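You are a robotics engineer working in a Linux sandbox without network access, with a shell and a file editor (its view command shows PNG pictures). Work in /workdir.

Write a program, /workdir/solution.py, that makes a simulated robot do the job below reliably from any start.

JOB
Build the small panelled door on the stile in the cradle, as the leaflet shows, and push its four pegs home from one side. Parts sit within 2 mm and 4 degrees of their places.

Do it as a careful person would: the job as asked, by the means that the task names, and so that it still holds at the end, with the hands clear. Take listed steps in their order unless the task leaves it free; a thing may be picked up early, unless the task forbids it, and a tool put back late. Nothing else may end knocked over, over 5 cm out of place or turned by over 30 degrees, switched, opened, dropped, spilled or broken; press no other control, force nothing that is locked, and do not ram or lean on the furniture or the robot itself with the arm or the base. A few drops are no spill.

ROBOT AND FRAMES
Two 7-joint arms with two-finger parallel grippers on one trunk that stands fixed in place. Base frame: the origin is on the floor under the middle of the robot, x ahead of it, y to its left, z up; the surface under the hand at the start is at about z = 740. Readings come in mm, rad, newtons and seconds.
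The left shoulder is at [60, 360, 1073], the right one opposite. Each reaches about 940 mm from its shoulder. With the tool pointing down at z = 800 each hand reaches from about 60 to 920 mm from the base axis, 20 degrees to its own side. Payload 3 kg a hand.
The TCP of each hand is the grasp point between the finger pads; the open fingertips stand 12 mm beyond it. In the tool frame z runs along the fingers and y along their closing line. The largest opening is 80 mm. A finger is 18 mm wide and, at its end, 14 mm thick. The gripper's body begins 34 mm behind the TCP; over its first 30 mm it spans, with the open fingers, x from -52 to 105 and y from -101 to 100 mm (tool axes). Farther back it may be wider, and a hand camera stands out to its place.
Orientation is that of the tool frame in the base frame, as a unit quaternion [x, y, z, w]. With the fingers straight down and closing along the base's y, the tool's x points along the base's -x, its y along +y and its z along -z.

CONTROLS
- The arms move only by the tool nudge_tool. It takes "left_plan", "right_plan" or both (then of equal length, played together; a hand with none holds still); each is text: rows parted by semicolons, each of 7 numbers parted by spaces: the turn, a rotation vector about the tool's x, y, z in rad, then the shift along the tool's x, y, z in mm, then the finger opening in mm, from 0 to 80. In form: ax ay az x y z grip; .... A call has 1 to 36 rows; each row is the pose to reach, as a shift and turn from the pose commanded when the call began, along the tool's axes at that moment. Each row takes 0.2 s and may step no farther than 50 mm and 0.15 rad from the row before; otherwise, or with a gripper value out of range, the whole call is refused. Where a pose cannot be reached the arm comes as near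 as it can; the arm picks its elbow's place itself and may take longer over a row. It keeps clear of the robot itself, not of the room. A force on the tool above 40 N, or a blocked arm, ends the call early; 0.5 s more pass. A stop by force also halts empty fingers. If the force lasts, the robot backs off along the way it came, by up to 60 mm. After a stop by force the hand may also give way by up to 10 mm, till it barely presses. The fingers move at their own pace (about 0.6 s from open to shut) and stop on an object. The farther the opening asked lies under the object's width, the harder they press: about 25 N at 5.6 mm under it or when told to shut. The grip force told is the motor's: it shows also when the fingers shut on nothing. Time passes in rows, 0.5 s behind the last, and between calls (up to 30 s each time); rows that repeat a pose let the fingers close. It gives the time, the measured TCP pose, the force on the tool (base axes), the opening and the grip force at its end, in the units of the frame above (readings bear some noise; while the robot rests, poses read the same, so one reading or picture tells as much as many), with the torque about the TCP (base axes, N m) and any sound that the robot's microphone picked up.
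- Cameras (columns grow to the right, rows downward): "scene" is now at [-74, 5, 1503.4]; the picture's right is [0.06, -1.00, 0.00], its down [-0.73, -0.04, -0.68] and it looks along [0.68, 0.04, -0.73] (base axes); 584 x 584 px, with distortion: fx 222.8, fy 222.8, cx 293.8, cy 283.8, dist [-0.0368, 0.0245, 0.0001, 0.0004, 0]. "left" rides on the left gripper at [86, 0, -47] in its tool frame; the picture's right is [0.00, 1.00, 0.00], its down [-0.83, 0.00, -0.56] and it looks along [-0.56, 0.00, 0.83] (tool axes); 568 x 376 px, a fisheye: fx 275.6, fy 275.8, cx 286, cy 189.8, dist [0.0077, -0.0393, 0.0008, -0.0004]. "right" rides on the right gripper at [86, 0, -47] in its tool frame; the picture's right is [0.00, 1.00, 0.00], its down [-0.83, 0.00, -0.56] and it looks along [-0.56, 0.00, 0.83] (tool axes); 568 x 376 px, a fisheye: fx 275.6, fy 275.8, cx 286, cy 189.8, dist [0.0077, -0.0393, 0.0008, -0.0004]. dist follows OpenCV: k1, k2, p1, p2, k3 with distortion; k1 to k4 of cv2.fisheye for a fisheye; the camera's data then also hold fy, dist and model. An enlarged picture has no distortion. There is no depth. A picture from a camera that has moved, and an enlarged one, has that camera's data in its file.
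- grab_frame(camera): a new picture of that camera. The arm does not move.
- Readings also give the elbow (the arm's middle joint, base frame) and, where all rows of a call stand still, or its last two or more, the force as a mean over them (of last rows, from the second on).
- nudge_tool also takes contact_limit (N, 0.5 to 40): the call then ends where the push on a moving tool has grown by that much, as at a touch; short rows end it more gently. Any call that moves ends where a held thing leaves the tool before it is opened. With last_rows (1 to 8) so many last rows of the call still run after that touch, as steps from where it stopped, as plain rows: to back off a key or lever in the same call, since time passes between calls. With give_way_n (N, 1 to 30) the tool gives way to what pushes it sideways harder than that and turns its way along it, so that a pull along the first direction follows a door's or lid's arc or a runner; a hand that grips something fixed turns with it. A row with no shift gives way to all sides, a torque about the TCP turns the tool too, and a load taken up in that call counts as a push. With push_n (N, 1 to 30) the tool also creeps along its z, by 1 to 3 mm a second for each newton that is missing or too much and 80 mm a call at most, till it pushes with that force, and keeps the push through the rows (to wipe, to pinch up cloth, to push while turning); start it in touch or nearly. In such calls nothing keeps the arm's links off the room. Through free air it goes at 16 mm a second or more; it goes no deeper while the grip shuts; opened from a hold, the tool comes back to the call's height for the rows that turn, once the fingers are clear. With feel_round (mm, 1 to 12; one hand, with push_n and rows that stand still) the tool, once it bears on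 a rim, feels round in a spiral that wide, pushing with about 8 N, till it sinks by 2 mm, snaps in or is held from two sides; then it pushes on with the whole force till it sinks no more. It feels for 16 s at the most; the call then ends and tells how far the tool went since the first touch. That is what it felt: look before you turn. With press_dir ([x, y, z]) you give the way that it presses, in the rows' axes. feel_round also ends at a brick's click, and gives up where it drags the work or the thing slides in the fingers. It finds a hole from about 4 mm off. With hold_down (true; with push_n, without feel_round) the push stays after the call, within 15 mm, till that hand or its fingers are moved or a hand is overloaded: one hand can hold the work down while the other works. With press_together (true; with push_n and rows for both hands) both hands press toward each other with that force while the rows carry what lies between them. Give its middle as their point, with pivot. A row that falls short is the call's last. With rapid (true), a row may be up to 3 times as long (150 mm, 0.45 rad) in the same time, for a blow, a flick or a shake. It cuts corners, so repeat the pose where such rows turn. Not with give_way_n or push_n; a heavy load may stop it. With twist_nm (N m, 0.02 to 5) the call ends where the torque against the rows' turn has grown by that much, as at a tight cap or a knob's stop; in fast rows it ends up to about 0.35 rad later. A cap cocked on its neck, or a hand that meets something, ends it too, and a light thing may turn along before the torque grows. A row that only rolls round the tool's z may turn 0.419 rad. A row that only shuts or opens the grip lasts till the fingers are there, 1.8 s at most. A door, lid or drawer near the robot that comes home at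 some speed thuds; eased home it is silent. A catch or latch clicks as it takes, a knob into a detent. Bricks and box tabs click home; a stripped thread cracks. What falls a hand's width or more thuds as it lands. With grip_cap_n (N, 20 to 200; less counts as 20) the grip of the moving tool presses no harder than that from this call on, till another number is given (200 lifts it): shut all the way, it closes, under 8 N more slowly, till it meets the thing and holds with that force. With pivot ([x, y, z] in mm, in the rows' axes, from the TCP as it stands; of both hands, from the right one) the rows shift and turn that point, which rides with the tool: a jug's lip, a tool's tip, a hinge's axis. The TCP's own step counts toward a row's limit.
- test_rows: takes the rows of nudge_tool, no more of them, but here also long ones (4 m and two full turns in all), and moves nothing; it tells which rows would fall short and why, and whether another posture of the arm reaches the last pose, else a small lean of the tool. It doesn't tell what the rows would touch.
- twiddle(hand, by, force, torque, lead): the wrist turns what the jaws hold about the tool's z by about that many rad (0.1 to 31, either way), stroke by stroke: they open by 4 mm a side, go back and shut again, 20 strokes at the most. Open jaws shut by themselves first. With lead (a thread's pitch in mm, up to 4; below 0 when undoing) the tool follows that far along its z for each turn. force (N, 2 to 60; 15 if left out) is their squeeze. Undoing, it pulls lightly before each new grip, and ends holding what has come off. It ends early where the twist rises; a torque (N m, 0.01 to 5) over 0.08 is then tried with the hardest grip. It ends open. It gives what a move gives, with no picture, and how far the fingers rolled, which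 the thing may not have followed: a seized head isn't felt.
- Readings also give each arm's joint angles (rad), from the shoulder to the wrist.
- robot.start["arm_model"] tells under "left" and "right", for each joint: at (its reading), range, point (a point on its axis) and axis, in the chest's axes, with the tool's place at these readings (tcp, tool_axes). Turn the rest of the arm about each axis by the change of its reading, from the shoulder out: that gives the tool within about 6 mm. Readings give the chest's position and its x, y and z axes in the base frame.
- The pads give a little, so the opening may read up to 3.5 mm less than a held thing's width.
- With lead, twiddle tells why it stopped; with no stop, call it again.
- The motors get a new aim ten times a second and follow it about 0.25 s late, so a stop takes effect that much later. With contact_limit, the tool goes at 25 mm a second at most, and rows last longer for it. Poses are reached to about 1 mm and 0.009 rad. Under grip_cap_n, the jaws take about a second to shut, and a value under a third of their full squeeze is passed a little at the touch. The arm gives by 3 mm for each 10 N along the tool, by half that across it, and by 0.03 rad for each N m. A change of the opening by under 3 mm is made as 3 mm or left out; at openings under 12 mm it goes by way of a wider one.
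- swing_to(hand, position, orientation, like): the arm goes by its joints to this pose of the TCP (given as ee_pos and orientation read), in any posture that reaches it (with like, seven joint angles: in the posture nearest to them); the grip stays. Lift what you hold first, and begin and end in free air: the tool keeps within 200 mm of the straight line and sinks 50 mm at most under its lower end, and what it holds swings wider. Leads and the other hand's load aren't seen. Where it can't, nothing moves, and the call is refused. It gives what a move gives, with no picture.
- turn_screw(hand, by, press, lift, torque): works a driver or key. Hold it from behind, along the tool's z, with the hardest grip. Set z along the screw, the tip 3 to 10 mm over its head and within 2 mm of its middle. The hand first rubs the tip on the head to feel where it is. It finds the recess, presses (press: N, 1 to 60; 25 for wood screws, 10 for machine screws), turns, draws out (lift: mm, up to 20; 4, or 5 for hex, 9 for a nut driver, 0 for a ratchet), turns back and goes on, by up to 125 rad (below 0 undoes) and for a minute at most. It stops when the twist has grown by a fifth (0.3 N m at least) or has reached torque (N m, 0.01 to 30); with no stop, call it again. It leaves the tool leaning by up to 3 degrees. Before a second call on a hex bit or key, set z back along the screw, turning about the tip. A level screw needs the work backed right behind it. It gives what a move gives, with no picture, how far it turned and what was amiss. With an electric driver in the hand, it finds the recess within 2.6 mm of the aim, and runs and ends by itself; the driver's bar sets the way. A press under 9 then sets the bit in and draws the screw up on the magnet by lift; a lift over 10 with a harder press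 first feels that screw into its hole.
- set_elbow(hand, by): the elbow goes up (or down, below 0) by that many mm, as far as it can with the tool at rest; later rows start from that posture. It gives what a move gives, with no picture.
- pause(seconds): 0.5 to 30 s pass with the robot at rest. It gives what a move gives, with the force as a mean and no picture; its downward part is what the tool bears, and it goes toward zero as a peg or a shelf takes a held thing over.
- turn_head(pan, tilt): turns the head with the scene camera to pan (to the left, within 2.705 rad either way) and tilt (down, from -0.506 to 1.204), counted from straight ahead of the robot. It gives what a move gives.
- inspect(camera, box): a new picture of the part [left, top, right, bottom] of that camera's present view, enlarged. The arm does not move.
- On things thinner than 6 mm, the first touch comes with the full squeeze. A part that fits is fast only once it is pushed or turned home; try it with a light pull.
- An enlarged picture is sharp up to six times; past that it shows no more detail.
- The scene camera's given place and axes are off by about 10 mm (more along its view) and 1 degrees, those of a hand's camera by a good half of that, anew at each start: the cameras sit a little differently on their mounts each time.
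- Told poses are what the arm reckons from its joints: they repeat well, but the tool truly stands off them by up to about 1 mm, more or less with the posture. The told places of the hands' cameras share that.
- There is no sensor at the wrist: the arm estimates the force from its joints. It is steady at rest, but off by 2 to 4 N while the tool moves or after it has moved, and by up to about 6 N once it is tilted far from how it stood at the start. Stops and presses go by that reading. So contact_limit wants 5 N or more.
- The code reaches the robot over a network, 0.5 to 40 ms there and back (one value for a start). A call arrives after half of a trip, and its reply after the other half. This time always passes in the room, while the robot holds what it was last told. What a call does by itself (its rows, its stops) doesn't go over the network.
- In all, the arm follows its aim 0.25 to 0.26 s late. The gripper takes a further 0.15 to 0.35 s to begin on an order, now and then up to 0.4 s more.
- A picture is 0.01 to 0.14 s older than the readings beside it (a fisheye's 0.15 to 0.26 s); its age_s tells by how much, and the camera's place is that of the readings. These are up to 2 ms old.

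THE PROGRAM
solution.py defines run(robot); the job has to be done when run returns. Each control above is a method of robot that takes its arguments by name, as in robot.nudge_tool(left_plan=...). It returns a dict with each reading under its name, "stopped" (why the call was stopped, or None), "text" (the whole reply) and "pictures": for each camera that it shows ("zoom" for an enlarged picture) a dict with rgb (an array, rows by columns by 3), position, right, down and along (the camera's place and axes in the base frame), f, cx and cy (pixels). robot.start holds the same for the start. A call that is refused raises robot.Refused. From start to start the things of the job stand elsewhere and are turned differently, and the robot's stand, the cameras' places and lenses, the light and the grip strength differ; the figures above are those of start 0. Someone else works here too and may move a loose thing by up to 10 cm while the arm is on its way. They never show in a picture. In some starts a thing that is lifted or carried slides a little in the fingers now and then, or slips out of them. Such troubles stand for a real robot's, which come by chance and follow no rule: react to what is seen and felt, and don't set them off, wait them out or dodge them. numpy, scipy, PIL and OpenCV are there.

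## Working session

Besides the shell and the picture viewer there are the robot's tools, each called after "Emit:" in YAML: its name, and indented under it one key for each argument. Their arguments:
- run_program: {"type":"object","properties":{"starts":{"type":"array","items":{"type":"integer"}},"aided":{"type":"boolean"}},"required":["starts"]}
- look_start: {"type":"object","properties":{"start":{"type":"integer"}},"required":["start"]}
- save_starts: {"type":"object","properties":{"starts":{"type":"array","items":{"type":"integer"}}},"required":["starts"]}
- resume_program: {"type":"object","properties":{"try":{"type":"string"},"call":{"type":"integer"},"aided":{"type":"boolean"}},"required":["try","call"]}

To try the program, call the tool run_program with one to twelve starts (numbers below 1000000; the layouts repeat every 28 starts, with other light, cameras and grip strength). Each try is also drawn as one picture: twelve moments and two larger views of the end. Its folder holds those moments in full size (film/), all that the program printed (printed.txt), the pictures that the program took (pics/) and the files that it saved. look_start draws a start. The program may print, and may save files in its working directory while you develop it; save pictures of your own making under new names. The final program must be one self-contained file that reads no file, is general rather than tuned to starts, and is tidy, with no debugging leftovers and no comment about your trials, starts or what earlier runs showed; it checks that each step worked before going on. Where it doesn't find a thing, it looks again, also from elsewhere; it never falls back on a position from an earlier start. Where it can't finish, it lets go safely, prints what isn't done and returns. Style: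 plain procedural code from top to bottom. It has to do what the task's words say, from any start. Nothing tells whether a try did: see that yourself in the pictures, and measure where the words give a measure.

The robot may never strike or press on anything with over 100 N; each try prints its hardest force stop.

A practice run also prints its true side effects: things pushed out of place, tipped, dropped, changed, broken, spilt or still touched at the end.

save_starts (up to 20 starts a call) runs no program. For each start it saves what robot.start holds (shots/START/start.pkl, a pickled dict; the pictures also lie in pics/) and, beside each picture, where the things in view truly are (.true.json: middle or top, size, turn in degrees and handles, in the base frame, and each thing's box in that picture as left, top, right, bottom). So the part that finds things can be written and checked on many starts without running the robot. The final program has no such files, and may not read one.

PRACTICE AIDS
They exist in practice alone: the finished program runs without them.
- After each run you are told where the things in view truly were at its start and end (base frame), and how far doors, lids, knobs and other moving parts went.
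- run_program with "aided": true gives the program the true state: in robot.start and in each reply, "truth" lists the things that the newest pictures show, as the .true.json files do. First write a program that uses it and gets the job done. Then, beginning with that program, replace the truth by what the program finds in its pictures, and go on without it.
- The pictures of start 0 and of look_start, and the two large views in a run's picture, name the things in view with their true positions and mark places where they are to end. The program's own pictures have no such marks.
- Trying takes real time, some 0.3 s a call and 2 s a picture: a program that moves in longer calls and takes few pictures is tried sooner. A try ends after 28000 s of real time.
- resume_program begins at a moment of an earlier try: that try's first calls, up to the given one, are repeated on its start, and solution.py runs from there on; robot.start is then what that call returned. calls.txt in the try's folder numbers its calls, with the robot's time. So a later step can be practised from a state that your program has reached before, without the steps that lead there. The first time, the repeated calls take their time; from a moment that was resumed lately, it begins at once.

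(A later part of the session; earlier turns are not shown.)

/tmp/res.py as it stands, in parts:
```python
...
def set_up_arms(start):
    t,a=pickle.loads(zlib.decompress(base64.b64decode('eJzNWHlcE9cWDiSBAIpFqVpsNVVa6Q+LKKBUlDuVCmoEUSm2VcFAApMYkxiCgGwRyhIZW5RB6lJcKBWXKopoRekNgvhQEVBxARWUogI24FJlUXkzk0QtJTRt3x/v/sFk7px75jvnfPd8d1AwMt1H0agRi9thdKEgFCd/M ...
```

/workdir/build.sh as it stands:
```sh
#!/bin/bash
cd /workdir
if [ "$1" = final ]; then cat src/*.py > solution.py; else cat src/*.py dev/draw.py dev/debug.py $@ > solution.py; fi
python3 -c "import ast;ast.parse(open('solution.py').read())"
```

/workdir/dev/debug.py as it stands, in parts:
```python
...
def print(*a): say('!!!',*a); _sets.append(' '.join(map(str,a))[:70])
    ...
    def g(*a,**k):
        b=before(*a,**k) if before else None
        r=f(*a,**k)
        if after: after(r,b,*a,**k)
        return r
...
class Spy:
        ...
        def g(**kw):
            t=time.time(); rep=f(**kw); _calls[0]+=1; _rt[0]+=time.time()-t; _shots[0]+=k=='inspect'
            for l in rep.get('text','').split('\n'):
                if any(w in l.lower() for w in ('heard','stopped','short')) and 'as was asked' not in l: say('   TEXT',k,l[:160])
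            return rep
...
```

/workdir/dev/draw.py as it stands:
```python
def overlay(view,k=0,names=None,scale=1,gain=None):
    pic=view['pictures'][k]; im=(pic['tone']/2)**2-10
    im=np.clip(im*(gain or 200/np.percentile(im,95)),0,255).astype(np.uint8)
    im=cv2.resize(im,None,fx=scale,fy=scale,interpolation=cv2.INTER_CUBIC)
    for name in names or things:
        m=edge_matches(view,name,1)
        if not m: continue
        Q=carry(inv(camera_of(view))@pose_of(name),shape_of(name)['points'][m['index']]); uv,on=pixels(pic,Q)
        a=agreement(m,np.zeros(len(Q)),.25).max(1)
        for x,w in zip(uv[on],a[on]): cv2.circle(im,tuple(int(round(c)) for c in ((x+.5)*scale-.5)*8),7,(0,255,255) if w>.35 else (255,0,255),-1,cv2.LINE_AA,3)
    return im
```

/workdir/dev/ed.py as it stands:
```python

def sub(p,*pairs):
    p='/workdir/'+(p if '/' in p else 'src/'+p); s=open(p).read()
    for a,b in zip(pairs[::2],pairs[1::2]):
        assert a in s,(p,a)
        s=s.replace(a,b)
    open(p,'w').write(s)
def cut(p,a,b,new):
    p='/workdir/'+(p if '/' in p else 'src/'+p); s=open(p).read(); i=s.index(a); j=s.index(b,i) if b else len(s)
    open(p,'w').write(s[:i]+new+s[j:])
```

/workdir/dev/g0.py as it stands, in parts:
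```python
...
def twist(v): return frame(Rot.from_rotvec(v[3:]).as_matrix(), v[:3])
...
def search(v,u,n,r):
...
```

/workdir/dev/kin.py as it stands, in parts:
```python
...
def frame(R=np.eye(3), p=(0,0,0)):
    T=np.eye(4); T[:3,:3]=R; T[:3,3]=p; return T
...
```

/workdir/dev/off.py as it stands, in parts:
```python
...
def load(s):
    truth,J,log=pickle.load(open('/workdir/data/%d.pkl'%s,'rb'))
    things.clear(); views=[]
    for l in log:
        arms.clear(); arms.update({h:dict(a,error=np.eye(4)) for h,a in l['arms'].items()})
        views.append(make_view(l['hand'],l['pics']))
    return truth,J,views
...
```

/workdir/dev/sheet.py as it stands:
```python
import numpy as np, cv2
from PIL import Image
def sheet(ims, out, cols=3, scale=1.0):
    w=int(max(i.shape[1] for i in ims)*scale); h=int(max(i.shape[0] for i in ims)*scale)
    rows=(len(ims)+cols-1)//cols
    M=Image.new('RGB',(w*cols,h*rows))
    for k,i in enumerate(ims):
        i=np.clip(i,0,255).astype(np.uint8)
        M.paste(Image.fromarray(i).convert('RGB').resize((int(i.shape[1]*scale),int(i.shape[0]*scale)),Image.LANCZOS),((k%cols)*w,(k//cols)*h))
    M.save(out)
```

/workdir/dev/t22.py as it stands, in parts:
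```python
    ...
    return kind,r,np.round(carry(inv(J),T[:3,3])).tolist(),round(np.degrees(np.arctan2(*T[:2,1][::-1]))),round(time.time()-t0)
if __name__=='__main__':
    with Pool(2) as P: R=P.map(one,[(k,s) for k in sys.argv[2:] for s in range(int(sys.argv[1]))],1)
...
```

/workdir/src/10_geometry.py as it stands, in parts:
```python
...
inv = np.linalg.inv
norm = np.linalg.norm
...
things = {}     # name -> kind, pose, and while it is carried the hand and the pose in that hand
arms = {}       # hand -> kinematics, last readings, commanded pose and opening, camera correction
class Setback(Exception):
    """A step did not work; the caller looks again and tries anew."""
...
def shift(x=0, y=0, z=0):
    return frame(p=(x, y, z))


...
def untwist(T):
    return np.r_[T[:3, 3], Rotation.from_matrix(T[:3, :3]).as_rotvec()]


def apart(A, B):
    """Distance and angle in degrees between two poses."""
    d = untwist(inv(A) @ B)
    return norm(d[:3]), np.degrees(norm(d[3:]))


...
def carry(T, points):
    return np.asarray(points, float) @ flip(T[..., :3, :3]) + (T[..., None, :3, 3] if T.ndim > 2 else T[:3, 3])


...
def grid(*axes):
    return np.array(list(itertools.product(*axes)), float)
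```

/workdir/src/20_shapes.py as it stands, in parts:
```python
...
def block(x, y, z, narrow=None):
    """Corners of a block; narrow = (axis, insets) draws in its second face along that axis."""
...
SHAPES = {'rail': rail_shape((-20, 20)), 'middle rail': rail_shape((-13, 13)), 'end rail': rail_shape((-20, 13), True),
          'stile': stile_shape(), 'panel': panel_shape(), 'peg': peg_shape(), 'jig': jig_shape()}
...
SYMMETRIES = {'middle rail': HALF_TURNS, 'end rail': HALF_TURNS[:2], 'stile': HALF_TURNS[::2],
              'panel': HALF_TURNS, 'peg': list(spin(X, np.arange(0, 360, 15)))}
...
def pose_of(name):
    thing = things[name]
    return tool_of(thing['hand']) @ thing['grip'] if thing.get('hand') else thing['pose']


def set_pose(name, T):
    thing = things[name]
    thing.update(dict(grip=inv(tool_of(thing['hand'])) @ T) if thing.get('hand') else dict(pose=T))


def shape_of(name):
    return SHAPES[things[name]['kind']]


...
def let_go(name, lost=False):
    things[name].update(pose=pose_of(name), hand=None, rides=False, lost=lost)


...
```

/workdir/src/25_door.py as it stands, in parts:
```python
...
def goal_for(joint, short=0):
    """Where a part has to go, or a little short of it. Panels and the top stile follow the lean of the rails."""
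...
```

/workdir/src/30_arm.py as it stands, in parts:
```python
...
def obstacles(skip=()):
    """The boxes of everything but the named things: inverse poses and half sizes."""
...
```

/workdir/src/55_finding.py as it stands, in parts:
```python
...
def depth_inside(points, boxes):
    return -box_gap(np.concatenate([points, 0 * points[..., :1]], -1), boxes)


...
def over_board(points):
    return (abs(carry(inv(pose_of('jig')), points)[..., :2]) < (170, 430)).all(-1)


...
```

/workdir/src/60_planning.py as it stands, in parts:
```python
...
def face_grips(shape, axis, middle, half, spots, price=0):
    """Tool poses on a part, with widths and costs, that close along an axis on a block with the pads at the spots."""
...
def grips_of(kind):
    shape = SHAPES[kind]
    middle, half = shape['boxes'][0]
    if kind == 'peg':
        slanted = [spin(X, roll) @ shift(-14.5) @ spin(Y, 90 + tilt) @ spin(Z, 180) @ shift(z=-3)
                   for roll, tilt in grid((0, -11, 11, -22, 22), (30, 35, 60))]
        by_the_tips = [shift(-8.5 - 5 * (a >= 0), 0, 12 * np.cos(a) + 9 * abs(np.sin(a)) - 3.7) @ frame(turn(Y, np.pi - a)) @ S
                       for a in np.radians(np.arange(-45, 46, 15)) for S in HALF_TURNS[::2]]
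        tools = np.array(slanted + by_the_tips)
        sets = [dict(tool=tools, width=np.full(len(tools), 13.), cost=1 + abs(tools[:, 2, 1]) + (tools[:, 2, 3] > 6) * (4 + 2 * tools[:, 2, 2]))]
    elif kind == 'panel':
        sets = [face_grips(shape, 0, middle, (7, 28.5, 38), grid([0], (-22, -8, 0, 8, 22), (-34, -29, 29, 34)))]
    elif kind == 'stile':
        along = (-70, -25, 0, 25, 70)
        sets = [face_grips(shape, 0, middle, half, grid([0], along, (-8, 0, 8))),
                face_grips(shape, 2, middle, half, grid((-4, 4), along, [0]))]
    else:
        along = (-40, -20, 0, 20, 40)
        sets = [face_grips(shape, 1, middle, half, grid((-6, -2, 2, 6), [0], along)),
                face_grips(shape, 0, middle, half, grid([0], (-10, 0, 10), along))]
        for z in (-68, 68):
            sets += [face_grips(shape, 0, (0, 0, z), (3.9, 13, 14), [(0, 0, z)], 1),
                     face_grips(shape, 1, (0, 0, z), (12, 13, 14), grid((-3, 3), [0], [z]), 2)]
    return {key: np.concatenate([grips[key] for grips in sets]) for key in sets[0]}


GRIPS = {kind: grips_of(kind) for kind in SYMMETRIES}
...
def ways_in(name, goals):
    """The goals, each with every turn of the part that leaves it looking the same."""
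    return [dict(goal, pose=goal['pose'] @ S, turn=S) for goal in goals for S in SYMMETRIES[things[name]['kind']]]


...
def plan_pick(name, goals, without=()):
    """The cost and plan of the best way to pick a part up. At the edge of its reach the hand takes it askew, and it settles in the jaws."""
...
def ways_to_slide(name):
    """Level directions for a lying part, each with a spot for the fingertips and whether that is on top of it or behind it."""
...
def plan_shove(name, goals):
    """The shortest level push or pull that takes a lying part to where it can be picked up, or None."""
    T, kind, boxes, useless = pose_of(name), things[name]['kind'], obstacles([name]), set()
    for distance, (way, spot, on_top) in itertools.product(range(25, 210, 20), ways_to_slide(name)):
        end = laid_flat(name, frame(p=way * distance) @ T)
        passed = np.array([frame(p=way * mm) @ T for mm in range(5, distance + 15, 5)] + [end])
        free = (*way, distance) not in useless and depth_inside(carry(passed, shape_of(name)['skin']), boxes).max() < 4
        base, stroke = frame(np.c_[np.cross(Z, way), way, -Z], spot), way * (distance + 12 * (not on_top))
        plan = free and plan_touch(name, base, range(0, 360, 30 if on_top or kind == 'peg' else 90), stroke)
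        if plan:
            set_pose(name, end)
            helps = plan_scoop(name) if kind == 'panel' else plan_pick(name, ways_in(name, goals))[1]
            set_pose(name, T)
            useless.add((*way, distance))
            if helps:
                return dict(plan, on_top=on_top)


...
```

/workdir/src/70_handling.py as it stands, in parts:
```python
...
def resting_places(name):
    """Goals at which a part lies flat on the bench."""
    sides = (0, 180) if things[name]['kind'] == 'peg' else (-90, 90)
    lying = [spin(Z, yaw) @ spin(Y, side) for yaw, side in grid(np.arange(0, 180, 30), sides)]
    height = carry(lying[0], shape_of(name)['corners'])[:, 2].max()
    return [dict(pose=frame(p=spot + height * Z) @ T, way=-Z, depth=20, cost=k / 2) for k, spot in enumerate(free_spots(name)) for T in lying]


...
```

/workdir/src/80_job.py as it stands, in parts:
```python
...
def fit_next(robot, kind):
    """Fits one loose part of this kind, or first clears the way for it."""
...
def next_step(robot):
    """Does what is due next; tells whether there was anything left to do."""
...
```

View /tmp/m.jpg

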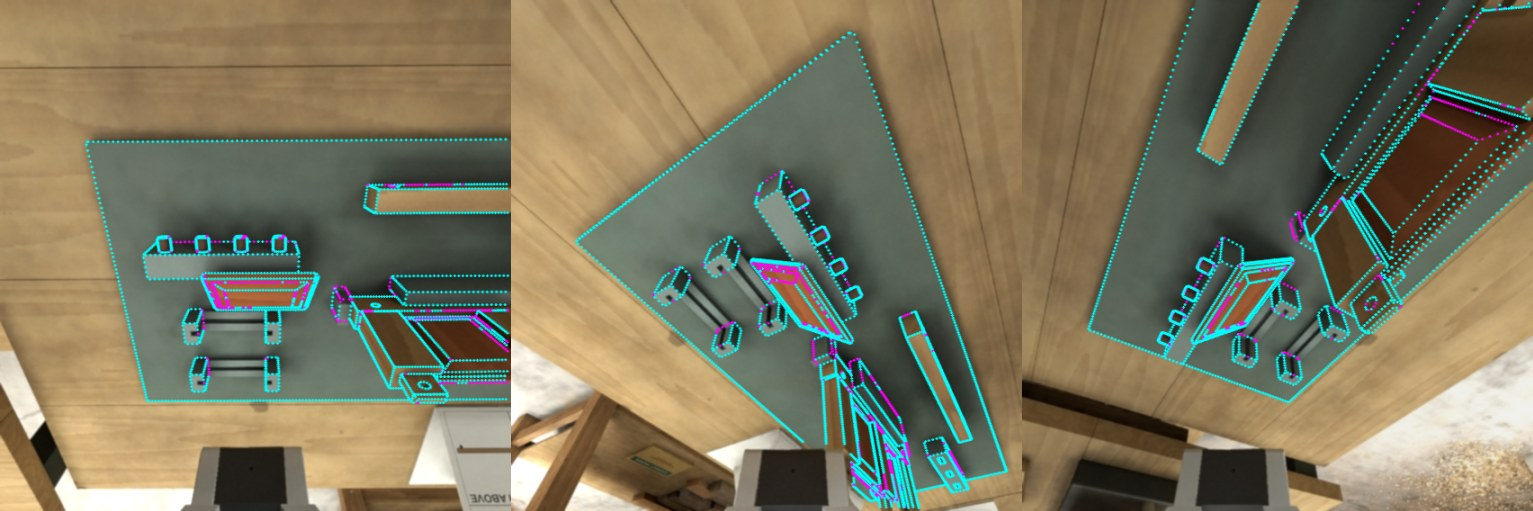

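```bash
cd /workdir && python3 -c "import mujoco" ; python3 -c "import numba"; which gcc g++ cc; cat src/50_seeing.py; grep -h -B12 "slipped out" runs/0[3-6]*/log.txt | grep -h "take \|slipped out\|insert\|held thing left" | cut -c1-110 | tail -60
```

```text
# ---------------------------------------------------------------- fitting the shapes to pictures

def make_view(hand, shots):
    """What a hand camera saw from one place. slack takes up the error of the told pose."""
    axes = Rotation.from_matrix(np.array([shots[0][key] for key in ('right', 'down', 'along')]).T).as_matrix()
    pictures = [dict(tone=2 * np.sqrt(cv2.GaussianBlur(np.float32(shot['rgb']), (0, 0), .8) + 10), f=shot['f'],
                     centre=np.array([shot['cx'], shot['cy']])) for shot in shots]
    for picture in pictures:
        picture['grain'] = max(.4, 2.5 * np.median(norm(picture['tone'][::4, 2::4] - picture['tone'][::4, :-2:4], axis=2)))
    return dict(hand=hand, pictures=pictures, told=frame(axes, shots[0]['position']), slack=np.zeros(6),
                robot=np.concatenate([arm_balls(h) for h in HANDS]))


def camera_of(view):
    return view['told'] @ arms[view['hand']]['lens'] @ twist(view['slack'])


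def pixels(picture, Q):
    """Where points in the camera's frame fall in a picture, and whether they are on it."""
    uv = Q[..., :2] / np.maximum(Q[..., 2:], 1) * picture['f'] + picture['centre']
    return uv, (Q[..., 2] > 20) & (uv.min(-1) > 3) & (uv.max(-1) < len(picture['tone']) - 4)


def covered(shape, points, eye):
    """Which points the shape hides from the eye; all in the shape's frame."""
    planes = shape['planes']
    a = np.float32(points) @ planes[:, :3].T - planes[:, 3] + .08
    b = np.float32(eye) @ planes[:, :3].T - planes[:, 3] + .08
    t = a / (a - b + 1e-9)
    enter = np.where(a > 0, np.where(b > 0, 2, t), 0).reshape(len(a), len(b) // 6, 6).max(2)
    leave = np.where((a <= 0) & (b > 0), t, 1).reshape(len(a), len(b) // 6, 6).min(2)
    return (enter < leave).any(1)


def facing(shape, eye):
    """The shape's edge points that show from the eye, if nothing else is in the way."""
    outline = abs((unit(shape['points'] - eye) * shape['normals']).sum(1)) < .105
    return outline & ~covered(shape, shape['points'], eye)


def in_sight(points, eye, spheres, poses):
    """Which points neither the balls nor the things at these poses hide from the eye."""
    rays, centres = unit(points - eye), spheres[:, :3] - eye
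    along = rays @ centres.T
    behind = ((centres ** 2).sum(1) - along ** 2 < (spheres[:, 3] + .7) ** 2) & (along > spheres[:, 3] + 5)
    clear = ~(behind & (along < norm(points - eye, axis=1)[:, None] + 3)).any(1)
    for name, T in poses.items():
        way = T[:3, 3] - eye
        near = clear & (way @ way - (rays @ way) ** 2 < shape_of(name)['radius'] ** 2)
        clear[near] = ~covered(shape_of(name), carry(inv(T), points[near]), carry(inv(T), eye))
    return clear


def edges_across(picture, uv, normals, reach):
    """The four best edges within reach pixels of each point: their offsets and strengths from 0 to 1."""
    steps, along = np.arange(-reach - 2, reach + 3), normals[:, ::-1] * [-1, 1]
    lines = uv[:, None] + normals[:, None] * steps[:, None]
    strip = sum(cv2.remap(picture['tone'], np.float32(lines + k * along[:, None]), None, cv2.INTER_LINEAR,
                          borderMode=cv2.BORDER_REPLICATE) for k in (-3, -1, 1, 3)) / 4
    slope = norm(strip[:, 2:] - strip[:, :-2], axis=2)
    a, b, c = slope[:, :-2], slope[:, 1:-1], slope[:, 2:]
    offsets = steps[2:-2] + .5 * (a - c) / np.minimum(a - 2 * b + c, -1e-6)
    strength = ((b >= a) & (b > c)) * b ** 2 / (b ** 2 + picture['grain'] ** 2)
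    best = np.argsort(-strength * (1 - .3 * abs(steps[2:-2]) / reach), axis=1)[:, :4]
    return np.take_along_axis(offsets, best, 1), np.take_along_axis(strength, best, 1)


def edge_matches(view, name, reach):
    """For the visible edge points of a thing: the edges found near them, in mm, and how they would move."""
    C, T, shape = camera_of(view), pose_of(name), shape_of(name)
    M = inv(C) @ T
    Q = carry(M, shape['points'])
    shown = np.any([pixels(picture, Q)[1] for picture in view['pictures']], 0)
    if shown.any():
        shown &= facing(shape, inv(M)[:3, 3])
        others = {other: pose_of(other) for other in things if other != name}
        shown[shown] = in_sight(carry(T, shape['points'][shown]), C[:3, 3], view['robot'], others)
    ways = shape['ways'] @ M[:3, :3].T
    across = np.cross(Q, ways)
    shown &= norm(across, axis=1) > .25 * norm(Q, axis=1)
    across /= norm(across[:, :2], axis=1, keepdims=True) + 1e-9
    matches = []
    for picture in sorted(view['pictures'], key=lambda p: -p['f']):
        uv, on = pixels(picture, Q)
        index = np.flatnonzero(shown & on)
        shown &= ~on
        if len(index):
            pixel = Q[index, 2] / picture['f']
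            offsets, strength = edges_across(picture, uv[index], across[index, :2], int(np.clip(reach / np.median(pixel), 4, 60)))
            matches.append(dict(index=index, pixel=pixel, offsets=offsets * pixel[:, None], strength=strength,
                                motion=np.c_[across[index], np.cross(Q[index], across[index])]))
    return {key: np.concatenate([m[key] for m in matches]) for key in matches[0]} if matches else None


def adjoint(T):
    R = T[:3, :3]
    return np.block([[R, np.cross(np.eye(3), T[:3, 3]) @ R], [np.zeros((3, 3)), R]])


def agreement(match, moved, width):
    """How well each edge found suits its point once that has moved so far."""
    width = np.hypot(width, .7 * match['pixel'])[:, None]
    return match['strength'] * np.exp(-.5 * ((match['offsets'] - moved[..., None]) / width) ** 2)


def climb(score, spread, rounds=9, count=240):
    """Random search that narrows in on the best scores."""
    rng = np.random.default_rng(0)
    middle, scatter = np.zeros(len(spread)), np.diag(np.square(spread))
    for k in range(rounds):
        tries = np.r_[[middle], rng.multivariate_normal(middle, scatter, count)]
        best = tries[np.argsort(-score(tries, .8 ** k))[:count // 12]]
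        middle, scatter = best.mean(0), .35 * scatter + .65 * np.cov(best.T)
    return middle


def gather(views, names, reach, frames):
    """All matches of the named things as one table; motion is told for twists of frames[view]."""
    table = []
    for view, F in zip(views, frames):
        for name in names:
            match = edge_matches(view, name, reach)
            if match:
                table.append(dict(match, motion=match['motion'] @ adjoint(inv(camera_of(view)) @ F)))
    return {key: np.concatenate([m[key] for m in table]) for key in table[0]} if table else None


def best_twist(table, spread):
    """The twist, of about the given spread, that lays most points on edges."""
    if not table:
        return np.zeros(6)
    table = {key: np.float32(rows[::1 + len(rows) // 500]) for key, rows in table.items()}
    width = np.median(norm(table['motion'] * spread, axis=1)) / 3

    def score(tries, narrowing):
        fit = agreement(table, np.float32(tries) @ table['motion'].T, np.float32(width * narrowing))
        return fit.max(2).mean(1) - .002 * ((tries / spread) ** 2).sum(1)
    return climb(score, spread)


def move(names, step):
    """Moves the things together by a twist in the frame of the first."""
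    lead = pose_of(names[0])
    for name in names:
        set_pose(name, lead @ twist(step) @ inv(lead) @ pose_of(name))


def spread_of(mm, degrees):
    return np.r_[np.broadcast_to(mm, 3), np.broadcast_to(np.radians(degrees), 3)]


def search(views, names, mm, degrees):
    """Moves the things together to where they suit the pictures best, from up to a few times mm away."""
    table = gather(views, names, 2.5 * np.max(mm) + np.max(degrees), [pose_of(names[0])] * len(views))
    move(names, best_twist(table, spread_of(mm, degrees)))


def adjust(views, groups=(), fixed=None, width=1., spread=(3, 3), slack=(1.2, .22), lenses=None):
    """Least squares on the edges for each group of things and, unless left out, each view's slack and the cameras' mounts."""
    fixed = [name for name in standing() if name not in sum(groups, [])] if fixed is None else fixed
    first_view, first_lens = len(groups), len(groups) + len(views)
    spreads = [spread] * len(groups) + [slack or (1e-3, 1e-4)] * len(views) + [lenses or (1e-3, 1e-4)] * 2
    stiffness = np.concatenate([spread_of(*s) for s in spreads]) ** -2.
    table = []
    for v, view in enumerate(views):
        for g, names in list(enumerate(groups)) + [(None, fixed)]:
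            match = gather([view], names, 3 * width, [camera_of(view)])
            if match:
                motion = np.zeros((len(match['pixel']), len(spreads), 6))
                motion[:, first_view + v] = motion[:, first_lens + HANDS.index(view['hand'])] = -match['motion']
                if g is not None:
                    motion[:, g] = match['motion'] @ adjoint(inv(camera_of(view)) @ pose_of(names[0]))
                table.append(dict(match, motion=motion.reshape(len(motion), -1)))
    if not table:
        return
    table = {key: np.concatenate([m[key] for m in table]) for key in table[0]}
    drawn, step = np.zeros((len(spreads), 6)), np.zeros(len(stiffness))
    drawn[first_view:first_lens] = [view['slack'] * bool(slack) for view in views]
    drawn[first_lens:] = [untwist(arms[hand]['lens']) * bool(lenses) for hand in HANDS]
    for narrowing in (1, 1, .7, .5, .35, .25, .25):
        fit = agreement(table, table['motion'] @ step, width * narrowing)
        offsets = np.take_along_axis(table['offsets'], fit.argmax(1)[:, None], 1)[:, 0]
        weighted = table['motion'].T * (.15 * fit.max(1) / ((width * narrowing) ** 2 + (.7 * table['pixel']) ** 2))
        step = np.linalg.solve(weighted @ table['motion'] + np.diag(stiffness), weighted @ offsets - stiffness * drawn.ravel())
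    steps = step.reshape(-1, 6)
    for names, step in zip(groups, steps):
        move(names, step)
    for view, step in zip(views, steps[first_view:]):
        view['slack'] = view['slack'] + step
    for hand, step in zip(HANDS, steps[first_lens:]):
        arms[hand]['lens'] = arms[hand]['lens'] @ twist(step)


def support(views, name):
    """For each visible edge point of a thing, from 0 to 1: whether the pictures have an edge there."""
    table = gather(views, [name], 1, [np.eye(4)] * len(views))
    return agreement(table, np.zeros(len(table['pixel'])), .25).max(1) if table else np.zeros(0)


def suits(views, name):
    """From 0 to 1, how well the pictures bear out the pose of a thing."""
    votes = support(views, name)
    return votes.sum() / (len(votes) + 10)


[ 231  89] !!! the rail 1 slipped out of the jaws
[ 478 175]    TEXT nudge_tool stopped in row 25 (left hand): the held thing left the tool; the commanded pose 
[ 519 197] !!! the rail 2 slipped out of the jaws
[1162 483] take top stile stile right w 22.0 skew 0 tcp in part [  0.    25.78 -10.9 ] z [-0.   -0.26 -0.97] f
[1193 503]    TEXT swing_to stopped (right hand): the held thing left the tool; the commanded pose is now the 
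[1193 503] !!! the right arm stopped on its way: stopped (right hand): the held thing left the tool; the comma
[1196 504] !!! the top stile slipped out of the jaws
[ 422 122] take rail 1 end rail left w 40.0 skew 0 tcp in part [-9.  0. 40.] z [ 0. -0. -1.] from None
[ 455 142]    TEXT swing_to stopped (left hand): the held thing left the tool; the commanded pose is now the m
[ 455 142] !!! the left arm stopped on its way: stopped (left hand): the held thing left the tool; the command
[ 455 143] !!! the rail 1 slipped out of the jaws
[ 525 215] insert rail 1 right end rail left short 0 z [ 1.    0.01 -0.  ]
[ 583 249] take rail 2 end rail left w 40.0 skew 0 tcp in part [-8.6  0.  -1.5] z [ 0.21 -0.45 -0.87] from Non
[ 601 264]    TEXT nudge_tool stopped in row 10 (left hand): the held thing left the tool; the commanded pose 
[ 602 267] !!! the rail 2 slipped out of the jaws
[ 587 259] insert near panel right panel right short 8 z [ 0.    0.49 -0.87]
[ 662 295] take far panel panel right w 14.0 skew 12 tcp in part [ 0.   -8.78 36.9 ] z [ 0.    0.26 -0.97] fro
[ 679 308]    TEXT nudge_tool stopped in row 5 (right hand): the held thing left the tool; the commanded pose 
[ 683 312] !!! the far panel slipped out of the jaws
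[1237 558] take far panel panel right w 14.0 skew 12 tcp in part [  0.    -8.78 -31.9 ] z [ 0.    0.26 -0.97] 
[1266 570]    TEXT nudge_tool stopped in row 4 (right hand): the held thing left the tool; the commanded pose 
[1269 574] !!! the far panel slipped out of the jaws
[1787 820] take far panel panel right w 14.0 skew 12 tcp in part [  0.     8.78 -36.9 ] z [ 0.    0.26 -0.97] 
[1820 837]    TEXT swing_to stopped (right hand): the held thing left the tool; the commanded pose is now the 
[1820 837] !!! the right arm stopped on its way: stopped (right hand): the held thing left the tool; the comma
[1820 838] !!! the far panel slipped out of the jaws
[ 572 226] insert rail 2 left end rail left short 0 z [ 0.96 -0.01 -0.26]
[ 608 245]    TEXT swing_to stopped (left hand): the held thing left the tool; the commanded pose is now the m
[ 608 245] !!! the left arm stopped on its way: stopped (left hand): the held thing left the tool; the command
[ 608 246] !!! the rail 2 slipped out of the jaws
[ 949 442] take top stile stile right w 22.0 skew 0 tcp in part [  0.    25.78 -10.9 ] z [-0.   -0.26 -0.97] f
[ 972 458]    TEXT swing_to stopped (right hand): the held thing left the tool; the commanded pose is now the 
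[ 972 458] !!! the right arm stopped on its way: stopped (right hand): the held thing left the tool; the comma
[ 973 459] !!! the top stile slipped out of the jaws
[ 358  97] take rail 3 middle rail left w 40.0 skew 0 tcp in part [-5.  0. -0.] z [ 0. -0. -1.] from None
[ 384 115]    TEXT swing_to stopped (left hand): the held thing left the tool; the commanded pose is now the m
[ 384 115] !!! the left arm stopped on its way: stopped (left hand): the held thing left the tool; the command
[ 385 116] !!! the rail 3 slipped out of the jaws
[ 316 296] take top stile stile left w 22.0 skew 0 tcp in part [  0.  25. -11.] z [ 0. -0. -1.] from None
[ 341 314] take top stile stile right w 40.0 skew 0 tcp in part [  6.9  -25.78   0.  ] z [ 0.43  0.49 -0.76] f
[ 369 335]    TEXT swing_to stopped (right hand): the held thing left the tool; the commanded pose is now the 
[ 369 335] !!! the right arm stopped on its way: stopped (right hand): the held thing left the tool; the comma
[ 370 336] !!! the top stile slipped out of the jaws
[   4 244] take near panel panel right w 14.0 skew 0 tcp in part [ 0.  -1.5 36.6] z [ 0.    0.5  -0.87] from N
[  31 264] !!! the near panel slipped out of the jaws
[ 537 515] !!! the near panel slipped out of the jaws
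[  44 581] !!! the near panel slipped out of the jaws
[  46 583] !!! the near panel slipped out of the jaws
[ 849 371] take far panel panel right w 14.0 skew 12 tcp in part [ 0. -8. 32.] z [-0. -0. -1.] from None
[ 877 389]    TEXT swing_to stopped (right hand): the held thing left the tool; the commanded pose is now the 
[ 877 389] !!! the right arm stopped on its way: stopped (right hand): the held thing left the tool; the comma
[ 879 390] !!! the far panel slipped out of the jaws
[ 372  90] take rail 3 middle rail right w 26.0 skew 0 tcp in part [ 5.12  0.   70.12] z [ 0.23  0.94 -0.26] f
[ 471 123]    TEXT swing_to stopped (right hand): the held thing left the tool; the commanded pose is now the 
[ 471 123] !!! the right arm stopped on its way: stopped (right hand): the held thing left the tool; the comma
[ 474 125] !!! the rail 3 slipped out of the jaws
[ 726 317] insert near panel right panel right short 8 z [ 0.    0.49 -0.87]
[ 801 353] take far panel panel right w 14.0 skew 12 tcp in part [ 0.   -8.78 31.9 ] z [ 0.    0.26 -0.97] fro
[ 818 365]    TEXT nudge_tool stopped in row 4 (right hand): the held thing left the tool; the commanded pose 
[ 823 369] !!! the far panel slipped out of the jawsTraceback (most recent call last):
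  File "<string>", line 1, in <module>
    import numba
ModuleNotFoundError: No module named 'numba'
which: no gcc in (/usr/local/sbin:/usr/local/bin:/usr/sbin:/usr/bin:/sbin:/bin)
which: no g++ in (/usr/local/sbin:/usr/local/bin:/usr/sbin:/usr/bin:/sbin:/bin)
which: no cc in (/usr/local/sbin:/usr/local/bin:/usr/sbin:/usr/bin:/sbin:/bin)
```

```bash
cd /workdir && python3 - <<'E'
import glob,re
for f in sorted(glob.glob('runs/0[3-6]*/log.txt')):
    L=open(f).read().split('\n')
    for i,l in enumerate(L):
        if 'take far panel' in l and 'from None' in l:
            m=re.search(r'skew (\S+) tcp in part (\[.*?\]) z (\[.*?\])',l)
            at=re.search(r'at \[(.*?)\]',L[i+1]); g=re.search(r'gap \w+ (\S+)',L[i+2]); mv=re.search(r'moved (\[.*?\])',L[i+3])
            if g: print(f[5:-8].replace('_start',' '),m[1],re.sub(' +',' ',m[2]),m[3].strip('[]').split()[1],'y',at[1].split()[1][:4],'g',g[1],' '.join(mv[1].strip('[]').split()[1:4]) if mv else 'OUT')
E
python3 -c "import mujoco; print(mujoco.__version__)"
```

```text
034 9 12 [ 0. -8. 32.] 0. y -310 g 16.2 0.5 -2.4 0.2
036 15 12 [ 0. -8.78 31.9 ] 0.26 y -211 g 16.8 0.7 -1.8 0.7
036 37 12 [ 0. -8. 32.] 0. y -310 g 16.8 -0.4 -1.3 -0.
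038 14 12 [ 0. -8. 32.] -0. y -310 g 16.5 0. -2.9 -0.1
038 22 12 [ 0. -8. 32.] 0. y -309 g 16.2 0.6 -3.2 -0.8
038 25 12 [ 0. -8. 32.] -0. y -359 g 16.4 0.4 -1.8 -0.
041 16 12 [ 0. -8.78 31.9 ] 0.26 y -260 g 17.0 0.4 -2.3 0.2
041 17 -12 [ 0. 8.78 31.9 ] -0.26 y -410 g 17.0 -0.9 -2.1 0.1
041 18 12 [ 0. -8. 32.] -0. y -310 g 16.1 0.3 -2.7 0.3
041 19 12 [ 0. -8. 32.] 0. y -310 g 16.0 -0.4 -5. 0.2
041 20 12 [ 0. -8. 32.] 0. y -310 g 16.7 0.6 -3.5 -0.2
045 21 12 [ 0. -8. 32.] -0. y -311 g 16.2 OUT
045 21 -9 [ 0. -8.78 -36.9 ] 0.26 y -311 g 14.9 0.4 2.6 1.2
045 23 12 [ 0. -8. 32.] -0. y -360 g 15.8 0.8 -3.8 0.
045 24 12 [ 0. -8. 32.] -0. y -310 g 16.3 0.6 -3.7 0.
045 26 12 [ 0. -8. 32.] -0. y -310 g 16.1 0.1 -3.4 -0.
045 53 12 [ 0. -8. 32.] -0. y -360 g 16.6 0.5 -1.5 0.
046 27 12 [ 0. -8. 32.] 0. y -309 g 16.1 0.5 -3.5 0.3
047 27 12 [ 0. -8. 32.] 0. y -310 g 16.1 0.5 -2.1 0.1
051 55 12 [ 0. -8. 32.] -0. y -310 g 16.1 0.7 -2.5 -0.
051 56 12 [ 0. -8. 32.] 0. y -310 g 16.1 0.2 -2. -0.2
051 57 12 [ 0. -8.78 31.9 ] 0.26 y -260 g 16.7 0.4 -1.1 -0.9
051 58 12 [ 0. -8. 32.] -0. y -310 g 16.4 0.2 -3.6 -0.1
051 60 12 [ 0. -8. 32.] 0. y -310 g 16.5 0.3 -4.5 -0.1
051 61 -12 [ 0. -8.78 31.9 ] 0.26 y -211 g 16.9 -0.2 -0.3 -0.3
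051 62 -12 [ 0. 8.78 31.9 ] -0.26 y -409 g 16.8 -0.6 -1.4 0.7
051 63 12 [ 0. -8.78 31.9 ] 0.26 y -210 g 16.9 0.1 -1.4 -0.6
051 64 12 [ 0. -8.78 31.9 ] 0.26 y -210 g 16.9 0.4 -1.8 0.6
051 65 12 [ 0. -8. 32.] -0. y -310 g 16.2 -0.8 2.2 -1.7
051 70 12 [ 0. -8. 32.] -0. y -310 g 16.6 0.3 -3.7 0.
052 66 12 [ 0. -8. 32.] -0. y -309 g 16.5 0.4 -4. -0.
052 67 12 [ 0. -8. 32.] 0. y -310 g 16.4 0.1 -1.8 -0.
052 68 12 [ 0. -8. 32.] -0. y -310 g 16.6 -0.2 -4.4 -0.
052 71 12 [ 0. -8.78 36.9 ] 0.26 y -210 g 16.0 OUT
052 71 12 [ 0. -8.78 -31.9 ] 0.26 y -209 g 16.9 OUT
052 71 12 [ 0. 8.78 -36.9 ] 0.26 y -209 g 16.1 -0.9 2.8 0.
052 72 12 [ 0. -8.78 31.9 ] 0.26 y -261 g 17.1 0.5 -0.6 -1.
052 73 -12 [ 0. 8.78 31.9 ] -0.26 y -409 g 16.8 -0.2 -2. -0.
052 74 12 [ 0. -8. 32.] -0. y -309 g 16.7 0.5 -3.2 -0.1
052 75 12 [ 0. -8. 32.] -0. y -309 g 15.9 7.9 -4.7 -11.5
052 76 12 [ 0. -8. 32.] 0. y -309 g 16.4 -0.4 -2.9 0.3
052 78 9 [ 0. -8.78 36.9 ] 0.26 y -310 g 15.1 0.3 -2. -1.
053 71 12 [ 0. -8.78 36.9 ] 0.26 y -209 g 16.0 -0.1 0.1 -0.
065 105 12 [ 0. -8. 32.] -0. y -310 g 16.7 0.3 -2.5 -0.6
065 79 12 [ 0. -8. 32.] -0. y -359 g 16.3 -0.4 -4.6 0.
065 81 12 [ 0. -8. 32.] -0. y -360 g 16.3 0.4 -5.2 -0.1
065 83 12 [ 0. -8. 32.] -0. y -310 g 15.8 0.8 -3.7 -0.
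065 84 -9 [ 0. -8.78 36.9 ] 0.26 y -309 g 15.0 -0.2 -2.3 -0.6
065 85 12 [ 0. -8.78 31.9 ] 0.26 y -261 g 16.7 0.9 -2.9 -0.2
065 86 12 [ 0. -8. 32.] -0. y -310 g 16.2 -0.1 -2.8 -0.1
065 87 12 [ 0. -8. 32.] -0. y -360 g 16.3 -0.3 -3.6 -0.
065 93 12 [ 0. -8. 32.] 0. y -309 g 16.5 -0.3 -3.1 0.1
065 97 12 [ 0. -8.78 31.9 ] 0.26 y -210 g 17.1 0. -2.2 -0.2
065 99 12 [ 0. -8.78 31.9 ] 0.26 y -210 g 17.0 OUT
065 99 12 [ 0. 8.78 -31.9 ] 0.26 y -210 g 16.6 -1.1 2.1 0.1
3.10.0
```

```bash
cd /workdir && cat > dev/drops.py <<'E'
# my own drop model: where would a part come to rest if it left the jaws somewhere on its way
exec(open('/workdir/dev/off.py').read())
import mujoco
def q(T): x=Rotation.from_matrix(T[:3,:3]).as_quat(); return ' '.join(map(str,x[[3,0,1,2]]))
def v(a): return ' '.join('%.5f'%(x/1000) for x in np.ravel(a))
def model(name,extra=''):
    kind=things[name]['kind']; T=pose_of(name); g=''; assets=''
    for B,h in zip(*obstacles([name])):
        B=inv(B)
        if h[1]==900: B=shift(820,0,700); h=np.array([500,1300,40])
        g+='<geom type="box" pos="%s" quat="%s" size="%s"/>'%(v(B[:3,3]),q(B),v(h))
    if kind=='panel':
        bl=[block((-3,3),(-48.9,48.9),(-57,57))]+[block((3*k,7*k),(-39.7,39.7),(-49.2,49.2),(0,(0,11.2,11.2))) for k in (-1,1)]
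        assets=''.join('<mesh name="m%d" vertex="%s"/>'%(i,v(b)) for i,b in enumerate(bl)); p=''.join('<geom type="mesh" mesh="m%d"/>'%i for i in range(3))
    elif kind=='peg': p='<geom type="cylinder" fromto="-.014 0 0 0 0 0" size=".0065" condim="6" friction=".5 .002 .0003"/><geom type="cylinder" fromto="0 0 0 .021 0 0" size=".0039"/>'
    else: p=''.join('<geom type="box" pos="%s" size="%s"/>'%(v(m),v(h)) for m,h in shape_of(name)['boxes'])
    m=mujoco.MjModel.from_xml_string('<mujoco><option timestep=".001" cone="elliptic" impratio="5"/><default><geom density="650" friction=".55" solref=".005 1"/></default><asset>%s</asset><worldbody>%s<body pos="%s" quat="%s"><freejoint/>%s</body>%s</worldbody></mujoco>'%(assets,g,v(T[:3,3]),q(T),p,extra))
    return m,mujoco.MjData(m)
def got(d): return frame(Rotation.from_quat(d.qpos[[4,5,6,3]]).as_matrix(),d.qpos[:3]*1000)
def fall(name,vel=0):
    m,d=model(name); d.qvel[:6]=vel; mujoco.mj_step(m,d,1800); return got(d)
if __name__=='__main__':
    import copy
    rng=np.random.default_rng(1); out=[]
    for f in sorted(glob.glob('/workdir/runs/065_*/refits.pkl')):
        R=pickle.load(open(f,'rb'))
        for a,b in zip(R,R[1:]):
            n=a['name']
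            if n==b['name'] and b['things'][n].get('hand') and not any(t.get('rides') for t in b['things'].values()):
                P=[]
                for r in (a,b): arms.update(r['arms']); things.clear(); things.update(copy.deepcopy(r['things'])); P.append(pose_of(n))
                P[1]=min((P[1]@S for S in SYMMETRIES.get(things[n]['kind'],[np.eye(4)])),key=lambda T:apart(P[0],T)[1])
                if apart(*P)[0]<70: continue
                let_go(n)
                for _ in range(2):
                    T=P[0]@twist(untwist(inv(P[0])@P[1])*rng.random())
                    while depth_inside(carry(T,shape_of(n)['skin']),obstacles([n]))>-8: T=shift(-3,0,4)@T
                    set_pose(n,T); E=fall(n,rng.normal(0,1,6)*[.04,.04,.04,1,1,1]); set_pose(n,E)
                    out.append(dict(name=n,things=copy.deepcopy(things),arms=copy.deepcopy(arms),start=T))
    pickle.dump(out,open('/workdir/data/drops.pkl','wb'))
    import collections; print(collections.Counter(o['things'][o['name']]['kind'] for o in out))
E
python3 dev/drops.py
cat > dev/cover.py <<'E'
exec(open('/workdir/dev/drops.py').read().split("if __name__")[0])
from multiprocessing import Pool
import copy,collections
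D=pickle.load(open('/workdir/data/drops.pkl','rb'))
class Done(Exception): pass
trace=[]
def lift(robot,name,plan): raise Done('pick%s'%('*' if plan['width']==6 else ''))
def scoop(robot,name,plan): raise Done('scoop')
def put_aside(robot,name):
    if name==CUR[0]: raise Done('aside')
    if not plan_pick(name,ways_in(name,resting_places(name)))[1]: raise Setback('no grip on other')
    trace.append('other'); set_pose(name,resting_places(name)[0]['pose'])
def shove(robot,name,plan):
    trace.append('drag' if plan.get('on_top') else 'shove'); T=plan['tool']
    if plan.get('on_top'):
        if not over_board(pose_of(name)[:3,3]): set_pose(name,frame(p=plan['stroke'])@pose_of(name))
        return
    m,d=model(name,'<body mocap="true" pos="%s" quat="%s"><geom type="box" size=".009 .014 .02" pos="0 0 -.008"/></body>'%(v(T[:3,3]),q(T)))
    N=int(norm(plan['stroke'])*15)
    for k in range(N):
        d.mocap_pos[0]=(T[:3,3]+plan['stroke']*k/N)/1000; mujoco.mj_step(m,d)
        if d.ncon and min(d.contact.dist)<-.002: break
    d.mocap_pos[0][2]+=.3; mujoco.mj_step(m,d,1000); set_pose(name,got(d))
CUR=[None]
def setup(i):
    o=copy.deepcopy(D[i]); things.clear(); things.update(o['things']); arms.update(o['arms']); CUR[0]=o['name']; return o['name']
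_loose=loose
def loose(kind=None): return [n for n in _loose(kind) if kind is None or n==CUR[0]]
def one(i):
    n=setup(i); kind=things[n]['kind']; trace.clear(); t0=time.time(); T=inv(pose_of('jig'))@pose_of(n); r='NONE'
    if T[2,3]<0: r='floor'
    for _ in range(5*(r!='floor')):
        try: fit_next(None,kind)
        except Done as e: r=str(e); break
        except Setback as e:
            if 'no grip' in str(e): break
    return kind[-5:],r,i,np.round(T[:3,3]).astype(int).tolist(),np.round(T[2,:3],1).tolist(),list(trace),round(time.time()-t0)
if __name__=='__main__':
    N=int(sys.argv[1]); I=[i for k in sys.argv[2:] for i in ([int(k)] if k.isdigit() else [i for i,o in enumerate(D) if k in o['things'][o['name']]['kind']][:N])]
    with Pool(2) as P: R=P.map(one,I,1)
    for k in sorted({r[0] for r in R}):
        print(k,dict(collections.Counter('+'.join(sorted(set(r[5]))+[r[1]]) for r in R if r[0]==k)),'max t',max(r[6] for r in R if r[0]==k))
        for r in R:
            if r[:2]==(k,'NONE'): print('  ',*r[2:6])
E
time python3 dev/cover.py 50 panel rail stile peg
```

```text
Counter({'peg': 72, 'end rail': 62, 'panel': 56, 'middle rail': 22, 'stile': 18})multiprocessing.pool.RemoteTraceback: 
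"""
Traceback (most recent call last):
  File "/workdir/dev/cover.py", line 33, in one
    try: fit_next(None,kind)
         ~~~~~~~~^^^^^^^^^^^
  File "/workdir/src/80_job.py", line 51, in fit_next
    put_aside(robot, carried())
    ~~~~~~~~~^^^^^^^^^^^^^^^^^^
  File "/workdir/dev/cover.py", line 11, in put_aside
    if not plan_pick(name,ways_in(name,resting_places(name)))[1]: raise Setback('no grip on other')
           ~~~~~~~~~^^^^^^^^^^^^^^^^^^^^^^^^^^^^^^^^^^^^^^^^^
  File "/workdir/src/60_planning.py", line 191, in plan_pick
    costs = grips['cost'] + size / 6 + crowding(hand, tools, grips['width'] + size / 3, boxes, stroke)
                                       ~~~~~~~~^^^^^^^^^^^^^^^^^^^^^^^^^^^^^^^^^^^^^^^^^^^^^^^^^^^^^^^
  File "/workdir/src/60_planning.py", line 69, in crowding
    gaps = np.array([box_gap(part, boxes) for part in np.split(spheres, [len(PALM)], 1)])
                     ~~~~~~~^^^^^^^^^^^^^
  File "/workdir/src/30_arm.py", line 136, in box_gap
    gaps.append((gap.min(2) - s[..., 3]).min(1))
                 ~~~~~~~^^^
ValueError: zero-size array to reduction operation minimum which has no identity
"""

The above exception was the direct cause of the following exception:

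Traceback (most recent call last):
  File "/workdir/dev/cover.py", line 40, in <module>
    with Pool(2) as P: R=P.map(one,I,1)
                         ~~~~~^^^^^^^^^
ValueError: zero-size array to reduction operation minimum which has no identity

real	3m47.850s
user	6m58.902s
sys	0m28.816s
```

```bash
cd /workdir && python3 - <<'E'
exec(open('/workdir/dev/ed.py').read())
sub('60_planning.py',"(-34, -29, 29, 34)))]\n","""(-34, -29, 29, 34)))]
        tongue = np.r_[grid([0], (-49, 49), (-48, -24, 0, 24, 48)), grid([0], (-38, -19, 0, 19, 38), (-58, 58))]
        sets.append(face_grips(shape, 0, middle, half, tongue, 5))
""",
"""    for distance, (way, spot, on_top) in itertools.product(range(25, 210, 20), ways_to_slide(name)):
""","""    for distance, (way, spot, on_top) in sorted(itertools.product(range(25, 210, 20), ways_to_slide(name)), key=lambda try_: try_[1][2]):
""")
sub('dev/drops.py',"not any(t.get('rides') for t in b['things'].values())","sum(bool(t.get('hand')) for t in b['things'].values())==1")
E
python3 dev/drops.py; cat > /tmp/a.py <<'E'
exec(open('/workdir/dev/off.py').read())
g=GRIPS['panel']; print(len(g['width']),(g['width']==6).sum()); print(np.c_[g['tool'][g['width']==6][:,1:3,3],g['tool'][g['width']==6][:,1:3,2],g['cost'][g['width']==6]][::2][:40])
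t,ar=pickle.load(open('/workdir/runs/065_start86/state_512.pkl','rb')); things.update(t); arms.update(ar)
n='far panel'; print(plan_pick(n,ways_in(n,[goal_for('left panel')])))
E
python3 /tmp/a.py
```

```text
Counter({'peg': 72, 'end rail': 62, 'panel': 56, 'middle rail': 20, 'stile': 18})
296 104
[[-52.   -48.     1.     0.     6.86]
 [-51.12 -50.12   0.71   0.71   6.9 ]
 [-49.   -51.     0.     1.     6.76]
 [-52.   -24.     1.     0.     6.51]
 [-51.12 -26.12   0.71   0.71   6.46]
 [-52.     0.     1.     0.     6.39]
 [-51.12  -2.12   0.71   0.71   6.34]
 [-52.    24.     1.     0.     6.51]
 [-51.12  21.88   0.71   0.71   6.42]
 [-52.    48.     1.     0.     6.86]
 [-49.    51.    -0.    -1.     6.76]
 [ 49.   -51.     0.     1.     6.76]
 [ 52.   -48.    -1.     0.     6.86]
 [ 51.12 -26.12  -0.71   0.71   6.51]
 [ 52.   -24.    -1.     0.     6.51]
 [ 51.12  -2.12  -0.71   0.71   6.37]
 [ 52.    -0.    -1.     0.     6.39]
 [ 51.12   2.12  -0.71  -0.71   6.4 ]
 [ 51.12  21.88  -0.71   0.71   6.47]
 [ 52.    24.    -1.     0.     6.51]
 [ 51.12  26.12  -0.71  -0.71   6.52]
 [ 52.    48.    -1.     0.     6.86]
 [ 51.12  50.12  -0.71  -0.71   6.9 ]
 [ 49.    51.    -0.    -1.     6.76]
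 [-41.   -58.     1.     0.     6.77]
 [-38.   -61.     0.     1.     6.89]
 [-41.    58.     1.     0.     6.77]
 [-38.    61.    -0.    -1.     6.89]
 [-40.12  60.12   0.71  -0.71   6.92]
 [-22.   -58.     1.     0.     6.47]
 [-21.12 -60.12   0.71   0.71   6.66]
 [-19.   -61.     0.     1.     6.67]
 [-16.88 -60.12  -0.71   0.71   6.59]
 [-22.    58.     1.     0.     6.47]
 [-19.    61.    -0.    -1.     6.67]
 [-21.12  60.12   0.71  -0.71   6.68]
 [ -2.12 -60.12   0.71   0.71   6.57]
 [ -0.   -61.     0.     1.     6.6 ]
 [  2.12 -60.12  -0.71   0.71   6.53]
 [  0.    61.    -0.    -1.     6.6 ]]
(np.float64(10.470908749511667), {'posture': array([ 0.09,  0.58,  0.05,  1.88, -2.16,  0.14,  0.68]), 'skew': 0, 'hand': 'right', 'width': np.float64(6.0), 'tool': array([[  0.,   1.,   0.,   0.],
       [  0.,   0.,   1., -22.],
       [  1.,   0.,   0., -58.],
       [  0.,   0.,   0.,   1.]])})
```

```bash
cd /workdir && python3 - <<'E'
exec(open('/workdir/dev/ed.py').read())
sub('60_planning.py',"""grid([0], (-49, 49), (-48, -24, 0, 24, 48)), grid([0], (-38, -19, 0, 19, 38), (-58, 58))]
        sets.append(face_grips(shape, 0, middle, half, tongue, 5))""","""grid([0], (-49, 49), (-44, 0, 44)), grid([0], (-35, 0, 35), (-58, 58))]
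        sets.append(face_grips(shape, 0, middle, (4, 52, 61), tongue, 8))""")
sub('dev/cover.py',"plan['width']==6","plan['width']==8")
E
time python3 dev/cover.py 50 panel rail stile peg
```

```text
 rail {'pick': 44, 'drag+NONE': 2, 'NONE': 1, 'other+shove+pick': 1, 'shove+pick': 1, 'other+pick': 1} max t 23
   2 [-11, 234, 33] [0.8, -0.6, -0.0] ['drag', 'drag', 'drag', 'drag', 'drag']
   29 [-46, -132, 23] [-1.0, -0.0, 0.0] ['drag', 'drag', 'drag', 'drag', 'drag']
   33 [121, 104, 23] [1.0, 0.0, 0.0] []
panel {'NONE': 11, 'pick': 11, 'drag+other+pick*': 2, 'drag+NONE': 3, 'pick*': 18, 'scoop': 1, 'drag+shove+scoop': 1, 'other+NONE': 1, 'shove+pick': 2} max t 34
   8 [76, 52, 41] [0.9, 0.0, -0.5] []
   9 [124, -111, 19] [1.0, 0.0, -0.0] []
   13 [-167, 33, 30] [-0.8, 0.6, 0.0] ['drag', 'drag', 'drag', 'drag', 'drag']
   36 [50, -291, 55] [1.0, -0.0, 0.0] []
   37 [48, -285, 59] [0.9, 0.4, -0.3] []
   67 [-43, 66, 63] [0.5, 0.0, 0.9] ['other']
   86 [109, 78, 19] [-1.0, 0.0, 0.0] []
   91 [-181, 24, 31] [-0.9, 0.4, -0.2] ['drag', 'drag', 'drag', 'drag', 'drag']
   142 [75, -94, 42] [0.9, 0.0, 0.5] []
   143 [185, -56, 16] [1.0, 0.0, 0.2] []
   164 [84, -62, 44] [-0.9, 0.3, -0.3] []
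   165 [177, -228, 18] [1.0, -0.0, -0.2] []
   166 [54, -294, 57] [1.0, -0.0, 0.0] []
   188 [78, -40, 43] [0.9, -0.4, 0.2] []
   193 [-115, -7, 59] [-1.0, -0.0, -0.0] ['drag', 'drag', 'drag', 'drag', 'drag']
peg {'pick': 50} max t 0
stile {'drag+NONE': 5, 'pick': 4, 'shove+pick': 8, 'shove+NONE': 1} max t 28
   14 [-42, 10, 32] [-0.0, -0.0, -1.0] ['drag', 'drag', 'drag', 'drag', 'drag']
   15 [-59, -6, 32] [-0.0, -0.0, -1.0] ['drag', 'drag', 'drag', 'drag', 'drag']
   40 [-64, 7, 23] [-1.0, -0.0, -0.0] ['drag', 'drag', 'drag', 'drag', 'drag']
   93 [-60, -7, 32] [0.0, -0.0, -1.0] ['drag', 'drag', 'drag', 'drag', 'drag']
   148 [-53, -48, 32] [0.0, 0.0, -1.0] ['drag', 'drag', 'drag', 'drag', 'drag']
   149 [-76, 4, 23] [-1.0, -0.0, -0.0] ['shove', 'shove', 'shove', 'shove', 'shove']
real	3m1.593s
user	5m32.548s
sys	0m24.141s
```

```bash
cd /workdir && grep -n "take top stile" -B1 runs/065_start84/log.txt | head -3; cat > dev/x_end.py <<'E'
def _run(robot):
    set_up_arms(robot.start); n='top stile'
    next_step(robot)
    sh=SHAPES['stile']; m,h=sh['boxes'][0]
    GRIPS['stile']=face_grips(sh,0,m,h,grid([0],(-138,138),(-8,0,8)))
    try: put_aside(robot,n)
    except Setback as e: print(e)
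E
./build.sh dev/x_end.py
```

```text
84-[ 903 412] --- step
85:[ 908 415] take top stile stile right w 22.0 skew 0 tcp in part [  0.    25.78 -10.9 ] z [-0.   -0.26 -0.97] from None
```

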